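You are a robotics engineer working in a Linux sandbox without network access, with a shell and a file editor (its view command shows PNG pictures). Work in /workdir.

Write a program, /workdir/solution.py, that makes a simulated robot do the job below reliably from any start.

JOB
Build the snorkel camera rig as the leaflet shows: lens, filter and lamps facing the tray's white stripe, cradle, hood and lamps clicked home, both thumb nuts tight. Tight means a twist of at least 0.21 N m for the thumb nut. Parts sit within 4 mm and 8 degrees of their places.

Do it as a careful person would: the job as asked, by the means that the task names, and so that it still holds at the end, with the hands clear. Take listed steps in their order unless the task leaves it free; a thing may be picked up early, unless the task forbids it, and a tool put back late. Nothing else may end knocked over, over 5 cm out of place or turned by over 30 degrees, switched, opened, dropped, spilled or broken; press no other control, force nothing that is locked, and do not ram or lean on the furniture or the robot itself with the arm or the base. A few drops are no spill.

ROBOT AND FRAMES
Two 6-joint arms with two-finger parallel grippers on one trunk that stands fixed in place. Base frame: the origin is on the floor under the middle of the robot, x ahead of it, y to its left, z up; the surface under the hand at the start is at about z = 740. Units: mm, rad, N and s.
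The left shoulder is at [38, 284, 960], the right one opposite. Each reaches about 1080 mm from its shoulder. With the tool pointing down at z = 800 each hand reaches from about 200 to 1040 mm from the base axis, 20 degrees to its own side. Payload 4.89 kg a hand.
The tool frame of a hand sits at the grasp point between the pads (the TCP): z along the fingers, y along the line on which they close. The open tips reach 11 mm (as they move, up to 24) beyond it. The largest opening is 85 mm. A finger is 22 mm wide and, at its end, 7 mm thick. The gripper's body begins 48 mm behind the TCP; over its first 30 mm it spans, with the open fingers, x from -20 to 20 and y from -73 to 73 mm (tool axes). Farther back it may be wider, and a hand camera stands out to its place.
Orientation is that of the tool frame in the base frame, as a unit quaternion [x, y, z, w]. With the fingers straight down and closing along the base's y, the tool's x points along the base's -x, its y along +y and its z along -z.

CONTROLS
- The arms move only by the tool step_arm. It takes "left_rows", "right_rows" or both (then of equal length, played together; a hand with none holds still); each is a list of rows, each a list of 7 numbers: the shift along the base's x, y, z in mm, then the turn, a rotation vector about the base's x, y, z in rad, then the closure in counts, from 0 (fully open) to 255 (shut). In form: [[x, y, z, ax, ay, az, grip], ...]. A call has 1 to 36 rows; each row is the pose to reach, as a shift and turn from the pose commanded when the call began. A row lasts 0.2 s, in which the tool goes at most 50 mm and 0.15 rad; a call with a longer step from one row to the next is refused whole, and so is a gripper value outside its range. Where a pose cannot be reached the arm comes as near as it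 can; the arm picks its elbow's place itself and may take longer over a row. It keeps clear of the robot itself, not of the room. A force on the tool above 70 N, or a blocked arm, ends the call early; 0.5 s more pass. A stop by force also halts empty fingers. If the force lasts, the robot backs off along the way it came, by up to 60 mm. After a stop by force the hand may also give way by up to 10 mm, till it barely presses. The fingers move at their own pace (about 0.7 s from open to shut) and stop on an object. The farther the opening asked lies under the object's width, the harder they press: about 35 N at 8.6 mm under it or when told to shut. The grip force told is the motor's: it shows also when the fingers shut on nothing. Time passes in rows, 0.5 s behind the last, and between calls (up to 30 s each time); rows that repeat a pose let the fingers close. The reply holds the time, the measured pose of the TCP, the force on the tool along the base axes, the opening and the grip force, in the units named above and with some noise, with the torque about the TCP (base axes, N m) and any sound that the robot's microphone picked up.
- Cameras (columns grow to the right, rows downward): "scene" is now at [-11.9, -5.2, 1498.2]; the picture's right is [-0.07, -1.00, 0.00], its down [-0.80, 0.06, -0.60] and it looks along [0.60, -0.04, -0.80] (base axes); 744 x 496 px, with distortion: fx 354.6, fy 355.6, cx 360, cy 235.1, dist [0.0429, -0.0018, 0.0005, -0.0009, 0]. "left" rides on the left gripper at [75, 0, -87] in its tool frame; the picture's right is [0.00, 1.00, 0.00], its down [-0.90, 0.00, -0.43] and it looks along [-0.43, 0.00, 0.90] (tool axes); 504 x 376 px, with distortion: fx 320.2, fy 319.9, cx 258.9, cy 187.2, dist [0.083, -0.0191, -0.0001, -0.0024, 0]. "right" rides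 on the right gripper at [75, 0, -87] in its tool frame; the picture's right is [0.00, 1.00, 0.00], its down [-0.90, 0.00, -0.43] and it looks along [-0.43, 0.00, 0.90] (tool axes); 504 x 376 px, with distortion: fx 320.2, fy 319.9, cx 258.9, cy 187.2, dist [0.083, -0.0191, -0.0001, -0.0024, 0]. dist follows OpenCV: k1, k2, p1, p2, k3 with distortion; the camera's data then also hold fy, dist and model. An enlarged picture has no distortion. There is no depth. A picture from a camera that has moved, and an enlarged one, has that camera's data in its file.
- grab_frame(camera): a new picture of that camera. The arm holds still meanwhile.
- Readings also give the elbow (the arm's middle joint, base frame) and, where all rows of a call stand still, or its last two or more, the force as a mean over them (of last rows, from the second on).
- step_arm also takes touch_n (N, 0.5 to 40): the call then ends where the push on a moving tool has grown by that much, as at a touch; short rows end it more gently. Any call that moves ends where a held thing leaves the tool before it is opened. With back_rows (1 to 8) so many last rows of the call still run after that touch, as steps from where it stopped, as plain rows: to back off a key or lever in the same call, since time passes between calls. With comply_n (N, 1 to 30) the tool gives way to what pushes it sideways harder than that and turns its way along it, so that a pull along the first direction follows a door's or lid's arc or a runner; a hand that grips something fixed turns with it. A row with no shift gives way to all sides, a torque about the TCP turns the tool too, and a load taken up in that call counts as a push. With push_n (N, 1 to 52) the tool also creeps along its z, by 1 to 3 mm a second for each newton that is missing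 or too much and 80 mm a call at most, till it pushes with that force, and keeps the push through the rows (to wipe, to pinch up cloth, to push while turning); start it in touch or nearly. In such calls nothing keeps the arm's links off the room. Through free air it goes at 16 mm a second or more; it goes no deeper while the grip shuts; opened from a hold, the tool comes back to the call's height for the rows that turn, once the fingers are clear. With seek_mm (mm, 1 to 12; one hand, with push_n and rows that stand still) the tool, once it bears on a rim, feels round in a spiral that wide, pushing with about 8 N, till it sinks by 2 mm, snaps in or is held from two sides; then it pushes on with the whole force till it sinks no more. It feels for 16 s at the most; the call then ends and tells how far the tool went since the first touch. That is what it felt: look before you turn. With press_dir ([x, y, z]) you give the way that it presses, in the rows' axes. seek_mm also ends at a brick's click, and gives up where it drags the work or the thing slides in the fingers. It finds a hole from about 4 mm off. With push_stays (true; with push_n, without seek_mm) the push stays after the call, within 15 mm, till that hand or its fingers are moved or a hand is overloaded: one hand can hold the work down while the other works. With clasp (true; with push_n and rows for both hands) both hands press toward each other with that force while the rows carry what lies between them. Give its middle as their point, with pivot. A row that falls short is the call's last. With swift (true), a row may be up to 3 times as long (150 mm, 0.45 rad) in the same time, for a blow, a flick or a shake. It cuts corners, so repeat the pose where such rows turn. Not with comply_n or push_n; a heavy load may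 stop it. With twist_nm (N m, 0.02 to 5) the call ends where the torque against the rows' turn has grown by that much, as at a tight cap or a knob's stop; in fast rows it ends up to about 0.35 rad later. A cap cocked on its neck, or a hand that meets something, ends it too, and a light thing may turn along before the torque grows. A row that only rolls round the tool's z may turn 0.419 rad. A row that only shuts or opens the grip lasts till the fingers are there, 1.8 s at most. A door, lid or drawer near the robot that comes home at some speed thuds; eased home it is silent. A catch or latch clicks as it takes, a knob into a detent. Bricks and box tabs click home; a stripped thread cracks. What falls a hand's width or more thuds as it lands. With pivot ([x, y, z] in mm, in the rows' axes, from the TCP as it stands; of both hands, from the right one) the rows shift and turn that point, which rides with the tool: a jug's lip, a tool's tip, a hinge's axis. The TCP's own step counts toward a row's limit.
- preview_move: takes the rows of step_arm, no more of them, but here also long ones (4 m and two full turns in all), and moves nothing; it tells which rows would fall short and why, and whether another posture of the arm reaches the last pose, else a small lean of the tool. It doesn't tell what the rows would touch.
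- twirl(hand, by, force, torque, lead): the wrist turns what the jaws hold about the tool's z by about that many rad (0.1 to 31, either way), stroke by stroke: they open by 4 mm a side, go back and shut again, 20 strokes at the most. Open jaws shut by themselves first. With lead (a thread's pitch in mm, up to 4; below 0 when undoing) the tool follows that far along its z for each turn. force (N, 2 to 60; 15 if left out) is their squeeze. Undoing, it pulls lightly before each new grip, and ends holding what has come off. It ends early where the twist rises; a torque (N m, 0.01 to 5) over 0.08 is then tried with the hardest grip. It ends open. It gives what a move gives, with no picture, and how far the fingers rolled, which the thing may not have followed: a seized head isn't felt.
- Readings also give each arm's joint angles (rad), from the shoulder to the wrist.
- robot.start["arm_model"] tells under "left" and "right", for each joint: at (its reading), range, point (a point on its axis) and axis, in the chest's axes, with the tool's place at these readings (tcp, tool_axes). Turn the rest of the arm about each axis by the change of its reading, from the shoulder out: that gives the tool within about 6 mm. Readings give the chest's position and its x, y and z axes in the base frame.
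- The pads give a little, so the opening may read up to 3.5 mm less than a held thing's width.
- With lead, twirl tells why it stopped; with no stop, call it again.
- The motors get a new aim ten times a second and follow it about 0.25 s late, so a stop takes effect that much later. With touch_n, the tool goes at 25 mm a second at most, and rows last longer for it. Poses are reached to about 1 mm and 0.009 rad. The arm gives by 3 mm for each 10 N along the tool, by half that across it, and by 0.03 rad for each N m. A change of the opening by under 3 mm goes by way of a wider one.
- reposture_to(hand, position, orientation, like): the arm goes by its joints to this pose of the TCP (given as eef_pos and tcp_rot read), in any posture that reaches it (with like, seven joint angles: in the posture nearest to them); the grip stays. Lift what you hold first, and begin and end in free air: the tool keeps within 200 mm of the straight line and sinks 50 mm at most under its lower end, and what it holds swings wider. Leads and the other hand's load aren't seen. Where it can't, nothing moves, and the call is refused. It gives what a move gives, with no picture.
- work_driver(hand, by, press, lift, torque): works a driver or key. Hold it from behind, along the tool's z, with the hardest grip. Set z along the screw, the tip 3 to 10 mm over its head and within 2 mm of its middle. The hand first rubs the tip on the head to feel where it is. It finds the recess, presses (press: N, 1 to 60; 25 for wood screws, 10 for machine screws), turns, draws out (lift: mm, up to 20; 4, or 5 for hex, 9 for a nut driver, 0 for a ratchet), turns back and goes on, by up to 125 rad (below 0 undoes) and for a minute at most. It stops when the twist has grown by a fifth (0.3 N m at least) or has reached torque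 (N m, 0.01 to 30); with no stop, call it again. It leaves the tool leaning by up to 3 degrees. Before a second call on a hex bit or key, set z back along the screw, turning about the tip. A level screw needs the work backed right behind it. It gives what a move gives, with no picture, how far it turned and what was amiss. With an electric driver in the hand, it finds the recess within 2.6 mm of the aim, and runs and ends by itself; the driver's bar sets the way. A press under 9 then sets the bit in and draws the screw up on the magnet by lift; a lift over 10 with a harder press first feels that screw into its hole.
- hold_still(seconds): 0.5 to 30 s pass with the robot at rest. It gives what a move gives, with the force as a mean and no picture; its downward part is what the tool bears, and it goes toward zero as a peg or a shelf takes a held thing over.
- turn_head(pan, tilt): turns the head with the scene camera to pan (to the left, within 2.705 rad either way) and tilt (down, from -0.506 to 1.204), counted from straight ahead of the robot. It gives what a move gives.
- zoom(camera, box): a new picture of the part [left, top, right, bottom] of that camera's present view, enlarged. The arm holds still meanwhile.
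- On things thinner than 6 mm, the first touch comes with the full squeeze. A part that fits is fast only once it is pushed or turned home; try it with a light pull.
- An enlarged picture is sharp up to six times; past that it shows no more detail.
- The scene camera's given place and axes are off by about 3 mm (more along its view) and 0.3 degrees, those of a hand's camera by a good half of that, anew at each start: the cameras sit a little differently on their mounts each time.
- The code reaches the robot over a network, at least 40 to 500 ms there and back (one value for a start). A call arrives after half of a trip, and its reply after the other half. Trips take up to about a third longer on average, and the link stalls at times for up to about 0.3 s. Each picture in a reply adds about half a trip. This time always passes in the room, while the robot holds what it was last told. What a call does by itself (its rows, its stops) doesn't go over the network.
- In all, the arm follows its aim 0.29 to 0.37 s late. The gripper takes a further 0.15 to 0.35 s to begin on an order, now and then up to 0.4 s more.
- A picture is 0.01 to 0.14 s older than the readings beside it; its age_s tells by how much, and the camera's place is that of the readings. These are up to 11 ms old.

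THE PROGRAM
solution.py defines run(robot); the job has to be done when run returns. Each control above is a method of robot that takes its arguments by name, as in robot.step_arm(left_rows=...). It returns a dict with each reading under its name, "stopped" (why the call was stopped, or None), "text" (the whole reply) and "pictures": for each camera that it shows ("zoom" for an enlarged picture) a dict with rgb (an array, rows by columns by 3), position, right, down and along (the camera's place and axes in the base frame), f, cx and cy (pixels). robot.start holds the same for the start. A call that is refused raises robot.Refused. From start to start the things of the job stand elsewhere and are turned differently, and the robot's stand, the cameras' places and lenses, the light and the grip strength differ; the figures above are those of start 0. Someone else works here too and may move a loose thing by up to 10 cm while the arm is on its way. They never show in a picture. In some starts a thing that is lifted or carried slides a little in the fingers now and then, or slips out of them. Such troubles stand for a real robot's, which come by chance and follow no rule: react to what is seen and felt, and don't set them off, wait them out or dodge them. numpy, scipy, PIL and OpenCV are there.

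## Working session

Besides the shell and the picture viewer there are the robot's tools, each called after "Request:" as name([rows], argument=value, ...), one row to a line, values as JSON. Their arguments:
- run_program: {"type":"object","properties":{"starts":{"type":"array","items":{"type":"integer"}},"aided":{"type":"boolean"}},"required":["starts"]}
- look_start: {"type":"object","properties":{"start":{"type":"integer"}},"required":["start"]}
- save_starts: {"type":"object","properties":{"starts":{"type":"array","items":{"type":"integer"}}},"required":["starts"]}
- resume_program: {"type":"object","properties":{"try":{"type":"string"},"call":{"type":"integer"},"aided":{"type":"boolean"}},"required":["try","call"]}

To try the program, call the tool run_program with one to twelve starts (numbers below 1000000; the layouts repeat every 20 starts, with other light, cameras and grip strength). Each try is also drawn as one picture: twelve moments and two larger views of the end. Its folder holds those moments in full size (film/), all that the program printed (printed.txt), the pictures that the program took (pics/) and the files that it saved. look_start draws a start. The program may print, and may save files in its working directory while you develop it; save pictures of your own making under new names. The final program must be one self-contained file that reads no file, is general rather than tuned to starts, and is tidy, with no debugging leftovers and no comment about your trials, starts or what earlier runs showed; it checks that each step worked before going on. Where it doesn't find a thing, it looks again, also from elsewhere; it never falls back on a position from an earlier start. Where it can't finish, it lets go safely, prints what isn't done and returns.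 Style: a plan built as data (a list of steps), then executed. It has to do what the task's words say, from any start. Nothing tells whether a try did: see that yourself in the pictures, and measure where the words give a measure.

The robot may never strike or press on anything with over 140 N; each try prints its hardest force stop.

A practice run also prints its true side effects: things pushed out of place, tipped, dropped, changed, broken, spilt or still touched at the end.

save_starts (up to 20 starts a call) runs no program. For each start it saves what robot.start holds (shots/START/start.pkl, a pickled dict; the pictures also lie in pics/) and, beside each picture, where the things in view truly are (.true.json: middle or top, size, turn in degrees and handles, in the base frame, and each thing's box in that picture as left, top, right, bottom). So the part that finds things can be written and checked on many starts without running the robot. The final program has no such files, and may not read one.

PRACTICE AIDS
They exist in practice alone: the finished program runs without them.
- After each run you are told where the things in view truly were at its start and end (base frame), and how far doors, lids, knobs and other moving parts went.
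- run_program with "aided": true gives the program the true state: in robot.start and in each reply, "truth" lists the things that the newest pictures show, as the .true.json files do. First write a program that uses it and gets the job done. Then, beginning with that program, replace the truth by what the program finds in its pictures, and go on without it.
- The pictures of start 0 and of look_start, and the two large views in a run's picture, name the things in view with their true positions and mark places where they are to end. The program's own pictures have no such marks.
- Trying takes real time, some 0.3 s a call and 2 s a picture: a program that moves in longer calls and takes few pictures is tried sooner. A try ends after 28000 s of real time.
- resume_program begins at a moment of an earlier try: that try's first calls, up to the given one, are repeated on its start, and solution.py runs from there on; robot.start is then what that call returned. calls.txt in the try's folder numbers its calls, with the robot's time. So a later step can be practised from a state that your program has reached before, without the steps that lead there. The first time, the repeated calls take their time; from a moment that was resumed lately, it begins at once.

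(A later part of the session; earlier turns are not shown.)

View /workdir/pics/q5.png

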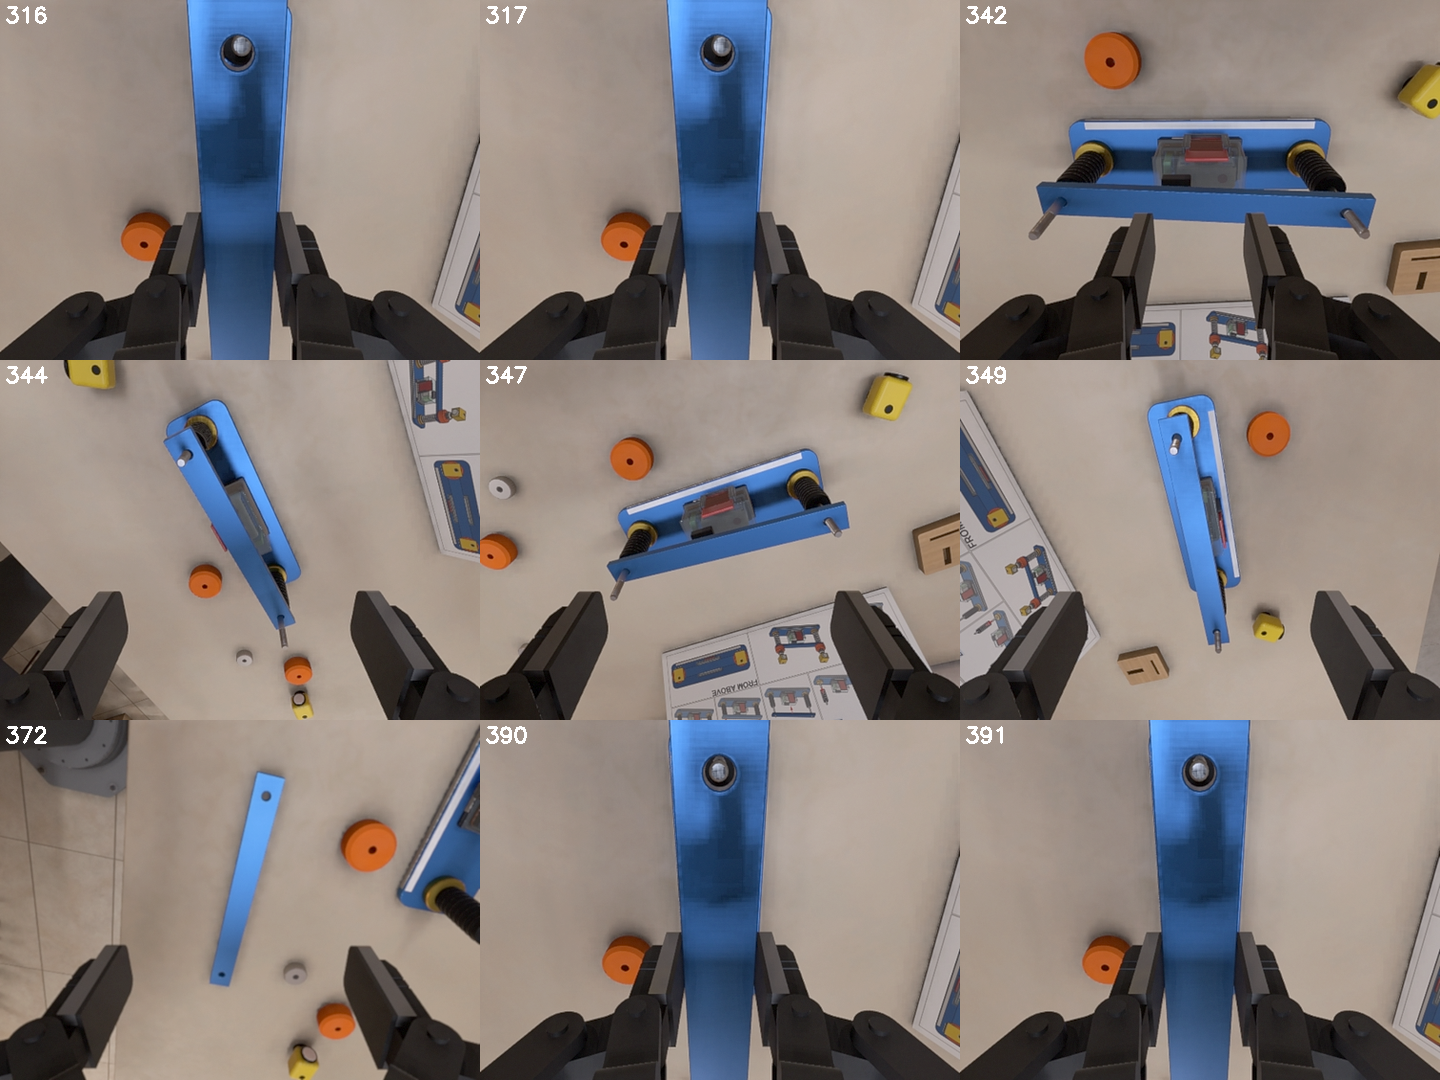

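```bash
cd /workdir && wc -l src/*.py && cat src/50_hand.py
```

```text
   254 src/10_geometry.py
    67 src/20_parts.py
    38 src/21_gripper.py
    37 src/22_arm.py
   194 src/30_fit.py
   207 src/31_paint.py
   234 src/40_world.py
    93 src/41_grasps.py
   181 src/50_hand.py
   328 src/60_sight.py
   263 src/70_work.py
   205 src/75_build.py
    35 src/80_plan.py
  2136 total
# ----------------------------------------------------------------------------
# The hands
# ----------------------------------------------------------------------------

class Link:
    """The robot, with its newest readings."""

    def __init__(self, robot):
        self.robot, self.readings = robot, dict(robot.start)
        self.snapped = False    # whether the part in work was heard to click home
        self.undone = 0         # how many clicks were heard to pop open and not to take again

    def call(self, control, **arguments):
        try:
            reply = getattr(self.robot, control)(**arguments)
        except self.robot.Refused as refusal:
            raise Trouble(f"{control} was refused: {refusal}") from refusal
        self.readings.update(reply)
        for sound in re.findall("snap|pop", str(reply.get("heard", ""))):
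            self.snapped = sound == "snap"
            self.undone = max(self.undone - 1, 0) if self.snapped else self.undone + 1
        return reply

    def zoom(self, camera, low, high):
        """An enlarged picture of what the camera sees between these slopes (right and down over along)."""
        lens = self.robot.start["pictures"][camera]
        box = (np.array([low, high]) * lens["f"] + (lens["cx"], lens["cy"])).clip(0, lens["rgb"].shape[1::-1])
        return self.call("zoom", camera=camera, box=[round(edge) for edge in box.flat])["pictures"]["zoom"]


class Hand:
    def __init__(self, link, world, side):
        self.link, self.world, self.side = link, world, side
        self.opening = 85.0         # as last asked
        self.grasp = None
        self.mount = np.eye(4)      # the camera's true pose in the frame of its told one
        self.offset = np.zeros(3)   # from this arm's idea of the base frame to the one that both share
        self.biases = []            # of the TCP's readings, against the camera's told places
        self.slack = np.zeros(3)    # from the TCP to its commanded place: the joints move in small jumps
        self.stops = 0              # how many readings that is the mean of

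    @property
    def reading(self):
        readings = self.link.readings
        return pose(readings[self.side + "_eef_pos"], Rotation.from_quat(readings[self.side + "_tcp_rot"]).as_rotvec())

    @property
    def place(self):
        return shifted(self.reading, self.offset + (np.mean(self.biases[-8:], 0) if self.biases else 0))

    @property
    def width(self):
        return self.link.readings[self.side + "_gripper_width"]

    @property
    def held(self):
        return next(iter(self.world.carried_by(self)), None)

    @property
    def bulk(self):
        """The opening and the load, as a Space takes them."""
        return (self.width, (self.held.shape, self.held.local)) if self.held else (max(self.width, self.opening), None)

    @property
    def space(self):
        return Space(self.side, self.world, self.held)

    def follow(self, poses, **options):
        """Takes the tool through these poses; tells whether something stopped it."""
        closure = int(np.clip(round(255 * (1 - self.opening / 85)), 0, 255))
        while poses:
            here = shifted(self.place, self.slack)
            count = 36 if all(norm(turn_between(here, T)) < 2.8 for T in poses[:36]) else 18
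            now, poses = poses[:count], poses[count:]
            rows = [[*map(float, T[:3, 3] - here[:3, 3]), *map(float, turn_between(here, T)), closure] for T in now]
            stopped = self.link.call("step_arm", **{self.side + "_rows": rows}, **options)["stopped"]
            miss = (now[-1] - self.place)[:3, 3] * (1, 1, 0)
            steady = norm(rows[-1][:3]) < 60 and norm(miss) < 2.5 and "seek_mm" not in options
            self.stops = min(self.stops + 1, 4) if steady else 0
            self.slack = miss * (1 - 1 / max(self.stops, 1))
            self.check_hold()
            if stopped:
                return "left the tool" not in stopped
        return False

    def check_hold(self):
        part = self.held
        if part and self.width < 0.6 * self.grasp.width:
            part.put(shifted(part.place, (self.world.level - part.place[2, 3]) * Z))
            part.lose()
            raise Trouble(f"the {part.kind} is no longer in the {self.side} hand")

    def move(self, goal, step=45.0, rest=0, **options):
        return self.follow(glide(self.side, self.place, goal, step) + [goal] * rest, **options)

    def go(self, goal, step=45.0):
        """A straight move through free air."""
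        for _ in range(2):
            if self.move(goal, step, rest=1):
                break
            if norm(self.place[:3, 3] - goal[:3, 3]) < 6 and norm(turn_between(self.place, goal)) < 0.05:
                return
        raise Trouble(f"the {self.side} hand did not get to its goal")

    def travel(self, goal):
        for corner in self.space.route(self.place, goal, *self.bulk):
            self.go(corner)

    def centre(self, goal, tolerance):
        """Repeats a small move until the TCP stands that near to the goal's vertical."""
        for _ in range(8):
            self.stops, self.slack = 0, np.zeros(3)
            self.follow([goal])
            if norm((self.place - goal)[:2, 3]) < tolerance:
                return

    def stay(self, rows=1, **options):
        return self.follow([shifted(self.place, self.slack)] * rows, **options)

    def grip(self, opening):
        self.opening = opening
        self.stay()

    def press(self, force, **options):
        """Pushes straight down; with seek_mm it feels round for the way in."""
        self.stay(3 if options else 10, push_n=force, press_dir=[0, 0, -1], **options)

    def tug(self, by=9.0):
        """Pulls the held part up by this much; tells whether it proved fast, and then eases off again."""
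        start, checks = self.place, 0
        for _ in range(8):
            height = self.place[2, 3]
            checked = self.move(shifted(start, by * Z), min(by / 9, 2), touch_n=6)
            checks = checks + 1 if checked and self.place[2, 3] < height + 3 else 0
            self.stay(3)
            if checks > 1 or self.link.readings[self.side + "_ft_force"][2] < -5.5:
                self.move(start, 2)
                return True
            if self.place[2, 3] > start[2, 3] + by - 3:
                break
        return False

    def straighten(self):
        """Raises the low side of a held part that is a little askew, so that it can't lock on a post."""
        part = self.held
        flat = squared(part.kind, part.place)
        if 0.03 < norm(turn_between(flat, part.place)) < 0.3:
            flat = shifted(flat, (part.shape.top(part.place) - part.shape.top(flat)) * Z)
            self.follow(glide(self.side, self.place, flat @ inverse(part.local), 2, 0.02), touch_n=12)

    def headway(self, least=0.0):
        """How far the hand has to rise before it may travel."""
        space, goal = self.space, shifted(self.place, least * Z)
        while ((space.height(goal, *self.bulk) < CRUISE or space.room(goal, *self.bulk) < CLEAR)
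               and Posture(self.side, shifted(goal, 10 * Z)).spare > 0):
            goal = shifted(goal, 10 * Z)
        return goal[2, 3] - self.place[2, 3]

    def rise(self, least=0.0):
        by = self.headway(least)
        if by > 0:
            self.go(shifted(self.place, by * Z), 25)

    def park(self):
        goal = tool_pose((400, 600 * SIDES[self.side], 1080), 0)
        if not np.allclose(self.place, goal, atol=np.array([0.1, 0.1, 0.1, 20])):
            self.travel(goal)

    def look(self, points=None):
        """A view from the hand's camera: all of it, or the part round these points."""
        low, high = np.array([-1.0, -1.0]), np.array([1.0, 1.0])
        if points is not None:
            local = apply(inverse(self.place @ LENS_MOUNT), points)
            slopes = (local[:, :2] / local[:, 2:].clip(1)).clip((-0.75, -0.57), (0.75, 0.57))
            half = max(*(np.ptp(slopes, axis=0) / 2 + 0.08) / (4, 3), 0.07) * np.array([4, 3])
            low, high = (slopes.min(0) + slopes.max(0)) / 2 + [-half, half]
        view = View(self.link.zoom(self.side, low, high), self.mount)
        self.biases.append((view.told @ inverse(LENS_MOUNT) - self.reading)[:3, 3])
        view.camera = shifted(view.camera, self.offset)
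        view.fixtures = [(jaws(round(self.width)), self.place)]
        return view
```

```bash
cd /workdir && cat src/70_work.py
```

```text
# ----------------------------------------------------------------------------
# Handling the parts
# ----------------------------------------------------------------------------

RUN_UP = 8.0    # how far behind a part the fingers come down to push it


@dataclass
class Choice:
    effort: float
    hand: Hand = None
    grasp: Grasp = None
    place: np.ndarray = None    # the part's pose, of those that are the same to it, that the grasp refers to


def least(choices):
    return min(choices, key=lambda choice: choice.effort, default=Choice(np.inf))


def direct(picks, puts):
    """The best of the picks whose hand and grasp also serve for putting the part down."""
    return least(replace(picks[key], effort=picks[key].effort + puts[key].effort) for key in picks if key in puts)


class Handler:
    """Picks parts up, carries them and sets them down."""

    def __init__(self, robot):
        self.link, self.world = Link(robot), World()
        self.hands = [Hand(self.link, self.world, side) for side in SIDES]
        self.sight = Sight(self.link, self.world, self.hands)
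        self.attempts = Counter()   # how often each hand and grasp were used in vain

    def reaches(self, part, place, rise=0.0, seating=False):
        """For each hand and grasp, the handiest way to work at the part when it has this pose."""
        choices = {}
        for hand in self.hands:
            space = Space(hand.side, self.world, part)
            for grasp in GRASPS[part.kind]:
                if grasp.seats or not seating:
                    openings = (grasp.parting, grasp.width) if seating else (grasp.opening,)
                    effort, turned = handiest(space, part.kind, [place], inverse(grasp.tool), rise, openings)
                    if effort < np.inf:
                        choices[hand, grasp] = Choice(effort + grasp.cost + max(self.attempts[hand, grasp] - 1, 0), hand, grasp, turned)
        return choices

    def approach(self, hand, part, goal):
        if hand.move(goal, 10, touch_n=7) and hand.place[2, 3] > goal[2, 3] + 3:
            raise Trouble(f"the fingers met something on their way down to the {part.kind}")

    def pick(self, part, choice):
        """Closes a hand on a part."""
        hand, grasp = choice.hand, choice.grasp
        self.attempts[hand, grasp] += 1
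        load = (part.shape, inverse(grasp.tool))
        part.put(choice.place, part.carrier)
        space = Space(hand.side, self.world, part)
        goal = part.place @ grasp.tool
        roomy = [opening for opening in grasp.opening + np.array([4, 10]) if opening <= 85 and space.room(goal, opening) > 3]
        hand.opening = max(roomy, default=grasp.opening)
        above = space.hover(goal, 0, grasp.opening, load)
        self.sight.make_way(hand)
        hand.travel(self.sight.outlook(hand, part.carrier or part, above))
        self.sight.locate_part(hand, part)
        goal = part.place @ grasp.tool
        if (norm(part.place[:3, 3] - choice.place[:3, 3]) > 20
                or Space(hand.side, self.world, part).effort(goal, 0, [grasp.opening], load) == np.inf):
            raise Trouble(f"the {part.kind} has moved")

        depth = part.shape.top(part.place) - self.world.level - space.height(goal, hand.opening)
        near = shifted(goal, (depth + 8) * way_out(goal))
        hand.travel(shifted(near, (above[2, 3] - near[2, 3]) * Z))
        self.approach(hand, part, near)
        self.sight.confirm(hand, part.carrier or part)
        goal = part.place @ grasp.tool
        self.approach(hand, part, goal)
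        hand.follow([goal])
        hand.grip(0)
        if not grasp.narrowest < hand.width < grasp.opening - 3:
            hand.grip(max(hand.width + 8, grasp.parting))
            raise Trouble(f"the fingers did not close on the {part.kind}")
        # The pads centre the part between them and square it up.
        off = inverse(hand.place) @ goal
        part.put(hand.place @ pose(off[:3, 3] * (1, 0, 1), turn_between(np.eye(4), off) * Y) @ load[1], hand)
        hand.grasp = grasp

    def lift(self, hand):
        """Lifts the held part clear of the things that it is on; lets go of it if they hold it fast."""
        part = hand.held
        if hand.space.gap(part.shape, part.place) < 3:
            hand.straighten()
            if hand.tug(hand.headway(9)):
                self.let_go(hand, part.place)
                part.upset = True
                part.question()
                hand.rise(30)
                raise Trouble(f"the {part.kind} is caught")
        hand.rise()

    def bring(self, hand, places, rise):
        """Carries the held part to a hover over the handiest of these poses; gives that pose, and whether the hold showed."""
        part = hand.held
        hand.rise()
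        for _ in range(3):
            held, space = part.local, hand.space
            effort, place = handiest(space, part.kind, places, held, rise, [hand.grasp.parting])
            if effort == np.inf:
                raise Trouble(f"the {hand.side} hand can't put the {part.kind} there")
            hand.travel(space.hover(place @ inverse(held), rise, *hand.bulk))
            shown = self.sight.measure_hold(hand)
            if distance_moved(part.shape, held, part.local) < 5:
                break
        return place, shown

    def lower(self, hand, place, rims, wiggle=0.0):
        """Lowers the held part towards a pose until it bears on something other than a rim."""
        part, goal, seat = hand.held, place @ inverse(hand.held.local), place[2, 3]
        rims = [self.world.level + rim for rim in rims]
        hand.go(shifted(goal, (hand.place[2, 3] - goal[2, 3]) * Z))
        ends = [rim + above for rim in rims for above in (7, 3)] + [seat - 4]
        self.link.snapped, checked = False, np.inf
        while True:
            heights = [part.place[2, 3]]
            end = max([end for end in ends if end < heights[0] - 2.5], default=seat - 4)
            while heights[-1] > end:
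                slow = any(-8 < heights[-1] - rim < 7 for rim in rims + [seat])
                heights.append(max(heights[-1] - (2 if slow else 5), end))
            turns = [sum(wiggle * np.sin(np.pi / 4 * np.clip(rim - height, 0, 8)) for rim in rims) for height in heights]
            poses = [shifted(goal, (height - seat) * Z) @ pose(turn=turn * Z) for height, turn in zip(heights, turns)]
            if not hand.follow(poses[1:], touch_n=5) and end > seat and part.place[2, 3] < heights[0] - 1:
                continue
            height = part.place[2, 3]
            caught = [rim for rim in rims if abs(rim - height) < 2.3]
            stalled, checked = height > checked - 2, height
            if self.link.snapped or height < seat + 1.5 or (stalled and not caught):
                return
            if stalled:
                rims.remove(caught[0])
                hand.press(6, seek_mm=2.5)
                if not seat + 1.5 < part.place[2, 3] < caught[0] - 2.3:
                    return
            goal = shifted(goal, (part.place - place)[:3, 3] * (1, 1, 0))

    def let_go(self, hand, place, carrier=None):
        part = hand.held
        part.put(place, carrier)
        part.doubt, part.upset = 0 if carrier else Thing.doubt, not carrier and place[2, 2] < 0.99
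        hand.grip(hand.grasp.parting)

    def set_down(self, hand, places, carrier=None):
        """Sets the held part down in one of these poses, on the table or in the stand."""
        place, _ = self.bring(hand, places, 0)
        self.lower(hand, place, [carrier.shape.high[2]] if carrier else [])
        self.let_go(hand, place, carrier)
        hand.rise(30)

    def put_away(self, hand):
        """Sets the held part down as near to upright as its hold allows."""
        part, stand = hand.held, self.world.stand
        self.lift(hand)
        if part.kind == "filter" and self.sight.face(hand, stand.place[:3, 3], 220, Posture(hand.side, hand.place).swing):
            with suppress(Trouble):
                self.sight.locate(hand, stand)
        for places, carrier in self.world.rests(part, self.world.level + hand.space.height(hand.place, *hand.bulk)):
            if handiest(hand.space, part.kind, places, part.local, 0, [hand.grasp.parting])[0] < np.inf:
                self.set_down(hand, places, carrier)
                part.question()
                return
        raise Trouble(f"there is no place for the {part.kind}")

    def relay(self, part, picks, seatings):
        """Moves a part to where it can be picked up for its seat; tells whether there is such a place."""
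        options, (places, carrier) = [], next(self.world.rests(part))
        for place in places:
            there = self.reaches(part, place)
            pick = direct(picks, there)
            options.append((pick.effort + direct(there, seatings).effort, pick, place))
        effort, pick, place = min(options, key=lambda option: option[0], default=(np.inf, None, None))
        if effort < np.inf:
            self.pick(part, pick)
            self.set_down(pick.hand, [place], carrier)
        return effort < np.inf

    def makeshift_picks(self, part, place):
        """The ways to pick up a part that lies anyhow, the best first."""
        picks, grasps = [], makeshift_grasps(part.kind, place)
        for hand in self.hands:
            space = Space(hand.side, self.world, part)
            for grasp in grasps:
                effort = space.effort(place @ grasp.tool, 0, [grasp.opening], (part.shape, inverse(grasp.tool)))
                if effort < np.inf:
                    picks.append(Choice(effort + grasp.cost, hand, grasp, place))
        return sorted(picks, key=lambda pick: pick.effort)

    def salvage(self, part):
        """Picks a part up as it lies and sets it down in the open, as near to upright as can be; tells whether it could."""
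        picks = self.makeshift_picks(part, part.place)
        spaces = {hand: Space(hand.side, self.world, part) for hand in self.hands}
        # After attempts in vain, chance has a say, so that the same one is not made over and over.
        chance = np.random.default_rng(self.attempts[part]).random(len(picks)) * self.attempts[part] / 2
        for places, _ in self.world.rests(part):
            options = []
            for pick, luck in zip(picks, chance):
                grasp = pick.grasp
                effort, _ = handiest(spaces[pick.hand], part.kind, places, inverse(grasp.tool), 0, [grasp.parting, grasp.width])
                if effort < np.inf:
                    options.append(replace(pick, effort=pick.effort + effort + luck))
                if len(options) == 8:
                    break
            if options:
                self.attempts[part] += 1
                self.pick(part, least(options))
                self.put_away(least(options).hand)
                return True
        return False

    def pushers(self, part, way):
        """Poses of shut fingers just behind a part that is to be pushed this way, low enough not to tip it."""
        shape, place, fingers = part.shape, part.place, jaws(0)
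        middle, bottom, top = apply(place, shape.middle), shape.bottom(place), shape.top(place)
        behind = ((middle - apply(place, shape.corners)) @ way).max()
        heights = [height for height in (2.5, 17, 21) if height < min(top - bottom - 4, behind + 3)] or [1.0]
        for height, turn, tilt in itertools.product(heights, ALL_ROUND[::6], (0, 0.35, -0.35, 0.65)):
            T = tool_pose((0, 0, 0), np.arctan2(way[1], way[0]) + turn, tilt)
            T = shifted(T, middle - apply(T, fingertip(0) * Z))
            T = shifted(T, (bottom + height - fingers.bottom(T)) * Z)
            points = apply(T, fingers.points)
            ahead = (points - middle) @ way
            if ahead[points[:, 2] < top + 3].max() < ahead[points[:, 2] < bottom + behind + 12].max(initial=-np.inf) + 1:
                yield shifted(T, -(ahead[points[:, 2] < top + 3].max() + behind + RUN_UP) * way)

    def shove(self, part):
        """Pushes a part along one of its axes to where it can be picked up; tells whether it could."""
        shape, place, options = part.shape, part.place, []
        spaces = {hand: Space(hand.side, self.world, part) for hand in self.hands}
        gap = partial(spaces[self.hands[0]].gap, shape)
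        for axis in np.vstack([place[:3, :3].T, -place[:3, :3].T]):
            way = unit(axis * (1, 1, 0))
            starts = [(spaces[hand].effort(T, 0, [0], None) + 3 * (1 + T[2, 2]), hand, T)
                      for T in (self.pushers(part, way) if abs(axis[2]) < 0.5 else []) for hand in self.hands]
            for distance in range(20, 201, 20):
                there = shifted(place, distance * way)
                starts = [(effort, hand, T) for effort, hand, T in starts
                          if effort < np.inf and spaces[hand].room(shifted(T, (distance + RUN_UP) * way), 0) > 0.3]
                if not starts or gap(there) < min(gap(place), 3) - 1.5 or self.world.inland(apply(there, shape.corners)).min() < 10:
                    break
                there_effort = least(self.makeshift_picks(part, there)).effort + distance / 150
                options += [(effort + there_effort, hand, T, distance, way) for effort, hand, T in starts]
                if there_effort < 2.5:
                    break
        effort, hand, start, distance, way = min(options, key=lambda option: option[0], default=[np.inf] * 5)
        if effort < np.inf:
            part.question()
            self.sight.make_way(hand)
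            hand.grip(0)
            hand.travel(hand.space.hover(start, 0, 0))
            self.approach(hand, part, start)
            hand.move(shifted(start, (distance + RUN_UP) * way), 5, touch_n=12)
            part.put(shifted(place, max((hand.place - start)[:3, 3] @ way - RUN_UP, 0) * way))
            part.question()
            hand.go(shifted(hand.place, -RUN_UP * way))
            hand.rise()
        return effort < np.inf
```

```bash
cd /workdir && cat src/75_build.py src/80_plan.py
```

```text
# ----------------------------------------------------------------------------
# Building
# ----------------------------------------------------------------------------

OVER_RIM = 28.0     # how far over its first rim a part is brought before it is lined up
BY_RELAY = 25.0     # the effort that is counted for setting a part down on the way
TIGHT = 0.3         # N m


@dataclass(frozen=True)
class Step:
    kind: str
    seats: tuple    # in the tray's frame; every part faces the same way as the tray
    rims: tuple     # heights at which the part may catch on its way down
    finish: str     # "rest", "slide", "click" or "screw"
    holder: str = ""        # the mounted part that has the seat, if it has play on the tray
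    wiggle: float = 0.0     # the turn to and fro that helps a long part's far end over a rim

    def rise(self, seat):
        return self.rims[0] - seat[2] + OVER_RIM


class Builder(Handler):
    """Carries out the steps of a plan."""

    # The ways to finish: each tells whether the held part, lowered towards this pose, is home.

    def rest(self, hand, place):
        if 2 < hand.held.place[2, 3] - place[2, 3] < 7:
            hand.press(8)
        return abs(hand.held.place[2, 3] - place[2, 3]) < 3.2

    def slide(self, hand, place):
        """A ring that is well down its post goes the rest of the way by itself."""
        return self.rest(hand, place) or hand.held.place[2, 3] < place[2, 3] + 20

    def click(self, hand, place):
        """Even after a click the part is pressed, so that the hand does not pull at it as it opens."""
        for force in (8, 14, 20):
            if hand.held.place[2, 3] < place[2, 3] + 17:
                hand.press(force)
            if self.link.snapped:
                return True
        return self.rest(hand, place) and hand.tug()

    def screw(self, hand, place):
        nut = hand.held
        if nut.place[2, 3] > place[2, 3] + 12:
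            return False
        if nut.place[2, 3] < place[2, 3] + 3.5 and not hand.tug():
            nut.put(nut.shape.turned(nut.place, np.pi * X), hand)
            raise Trouble("the nut slides over the thread this way up")
        hand.press(4)
        on_axis = shifted(place, (nut.place[2, 3] - place[2, 3]) * Z) @ hand.grasp.tool
        self.let_go(hand, nut.place, self.world.tray)
        hand.centre(on_axis, 0.4)
        for _ in range(7):
            stopped = self.link.call("twirl", hand=hand.side, by=22, force=15, torque=TIGHT, lead=1.0)["stopped"]
            hand.opening = max(hand.width, hand.grasp.parting)
            if stopped and "torque" in stopped:
                return True
        raise Stuck("a nut does not get tight")

    def restore_clicks(self, hand):
        """Presses on the part that has just been let go, while a click is undone."""
        for force in (8, 14, 20, 20):
            if self.link.undone:
                print("a click has popped open")
                hand.grip(0)
                hand.press(force)
                hand.grip(hand.grasp.parting)

    def finish(self, hand, step, place, local):
        """Brings the held part home, lets go and sees that it is seated; False if it is still in the hand."""
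        part, tray = hand.held, self.world.tray
        if not getattr(self, step.finish)(hand, place):
            self.lift(hand)
            return False
        if hand.held:
            self.let_go(hand, part.place, tray)
        part.local = local
        self.restore_clicks(hand)
        hand.rise(30)
        if not self.sight.is_seated(hand, part):
            part.put(part.place)
            part.upset = True
            part.question()
            raise Trouble(f"the {part.kind} doesn't show at its seat")
        if self.link.undone:
            raise Stuck("a click has popped open and has not taken again")
        self.attempts.clear()
        self.world.caution = 1.0
        return True

    def seat(self, hand, step, seat):
        """Carries the held part to its seat and mounts it there."""
        tray = self.world.tray
        holder = next((thing for thing in self.world.carried_by(tray) if thing.kind == step.holder), None)
        for _ in range(3):
            place, shown = self.bring(hand, [tray.place @ pose(seat)], step.rise(seat))
            if not shown:
                raise Trouble(f"the {step.kind} doesn't show in the {hand.side} hand")
            local, seen = inverse(tray.place) @ place, self.sight.aim(hand, holder)
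            if seen is not None:
                self.lower(hand, seen @ local, step.rims, step.wiggle)
                if self.finish(hand, step, seen @ local, local):
                    return
            self.sight.measure_tray(hand)
        raise Trouble(f"the {step.kind} does not go onto its seat")

    def seatings(self, part, step, seat):
        return self.reaches(part, self.world.tray.place @ pose(seat), step.rise(seat), True)

    def free_seats(self, step):
        taken = [part.local[:3, 3] for part in self.world.carried_by(self.world.tray) if part.kind == step.kind]
        return [seat for seat in step.seats if all(norm(seat - place) > 20 for place in taken)]

    def resume(self, part, step):
        """Takes hold of a part that lies on its seat, or nearly, and mounts it; tells whether it lay so."""
        local = inverse(self.world.tray.place) @ part.place
        turns = SAME.get(part.kind, (0, np.pi) if part.kind in SLOTS else (0,))
        for seat in self.free_seats(step):
            off = apply(local, part.shape.middle) - part.shape.middle - seat
            if norm(off[:2]) < 4 and off[2] < 12 and local[2, 2] > 0.98 and abs(wrap(heading(local) + turns)).min() < 0.14:
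                choice = least(self.seatings(part, step, seat).values())
                if choice.hand:
                    self.link.snapped = False
                    self.pick(part, replace(choice, place=shifted(choice.place, max(off[2], 0) * Z)))
                    if not self.finish(choice.hand, step, choice.place, inverse(self.world.tray.place) @ choice.place):
                        self.seat(choice.hand, step, seat)
                    return True
        return False

    def choose(self, step):
        """Which part goes to which seat next, with the ways to pick it up and those to seat it."""
        parts, seats = self.world.loose(step.kind), self.free_seats(step)
        picks = {part: self.reaches(part, part.place) for part in parts}
        seatings = {seat: self.seatings(parts[0], step, seat) for seat in seats}
        efforts = {(part, seat): direct(picks[part], seatings[seat]).effort for part in parts for seat in seats}
        pairs = min((list(zip(order, seats)) for order in itertools.permutations(parts)),
                    key=lambda pairs: sum(min(efforts[pair], BY_RELAY) for pair in pairs))
        part, seat = min(pairs, key=efforts.get)
        return part, seat, picks[part], seatings[seat]

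    def work_free(self, part):
        """Moves a part that has no way to its seat as it lies; tells whether it could."""
        return not part.carrier and (self.salvage(part) or (self.world.caution <= 0 and self.shove(part)))

    def advance(self, step):
        """Mounts one part of this step or brings one nearer to that; tells whether there was a way."""
        for part in self.world.loose(step.kind):
            if part.leads or part.place is None:
                self.sight.find_part(part, [self.world.tray.place @ pose(seat) for seat in self.free_seats(step)])
            if part.upset:
                return self.resume(part, step) or self.work_free(part)
            if part.kind not in SAME and not part.carrier and not part.studied:
                self.sight.study(part)
        part, seat, picks, seatings = self.choose(step)
        choice = direct(picks, seatings)
        if choice.effort > BY_RELAY:
            return self.relay(part, picks, seatings) if picks else self.work_free(part)
        self.pick(part, choice)
        self.seat(choice.hand, step, seat)
        return True

    def prepare(self):
        self.sight.calibrate(self.sight.survey())

    def free(self, hand):
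        if hand.held:
            self.put_away(hand)
        hand.rise()

    def recover(self):
        """Gets the hands empty and clear, and finds everything anew."""
        for hand in self.hands:
            self.free(hand)
        self.sight.survey()
        self.sight.measure_tray(self.sight.nearer_hand(self.world.tray.place))

    def do(self, step):
        troubles = 0
        for _ in range(24):
            if not self.free_seats(step) or troubles > 5 or self.world.caution < -1:
                break
            try:
                for part in self.world.loose(step.kind) if troubles > 1 else []:
                    part.question()
                if troubles:
                    self.recover()
                if not self.advance(step):
                    self.world.caution -= 1
                troubles = 0
            except Trouble as trouble:
                print(f"{step.kind}: {trouble}")
                troubles += 1
        if self.free_seats(step):
            raise Stuck(f"found no way to mount the {step.kind}")

    def withdraw(self):
        for hand in self.hands:
            with suppress(Trouble):
                self.free(hand)
            with suppress(Trouble):
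                hand.park()
# ----------------------------------------------------------------------------
# The plan, in the leaflet's order
# ----------------------------------------------------------------------------

def on_posts(kind, height, finish="slide"):
    return Step(kind, tuple((x, 0, height) for x in both(POST_X)), tuple(rim for rim in POST_RIMS if rim > height), finish)


POST_RIMS = (POST_TOP, 136.0)   # the post's end, and the shoulder under its thread
PLAN = [
    Step("cradle", ((0, 0, DECK),), (18.6,), "click"),
    Step("camera", ((-6.5, 0, 24),), (38,), "rest"),
    Step("insert", ((32.3, 0, 24),), (38,), "rest"),
    Step("hood", ((0, 0, 24),), (66, 38), "click"),
    Step("filter", ((RAIL_X, -26.4, 29),), (72.7, 66), "rest", holder="hood"),
    on_posts("weight", DECK),
    on_posts("grip", 26),
    Step("bar", ((0, 0, 98),), POST_RIMS, "rest", wiggle=0.018),
    on_posts("float", 108),
    on_posts("nut", 136, "screw"),
    on_posts("lamp", 155, "click"),
]


def run(robot):
    builder, left = Builder(robot), list(PLAN)
    try:
        builder.prepare()
        while left:
            builder.do(left[0])
            print("done:", left.pop(0).kind)
    except Exception as trouble:
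        print(f"stopped: {trouble}. Not done: {', '.join(step.kind for step in left)}")
    finally:
        builder.withdraw()
```

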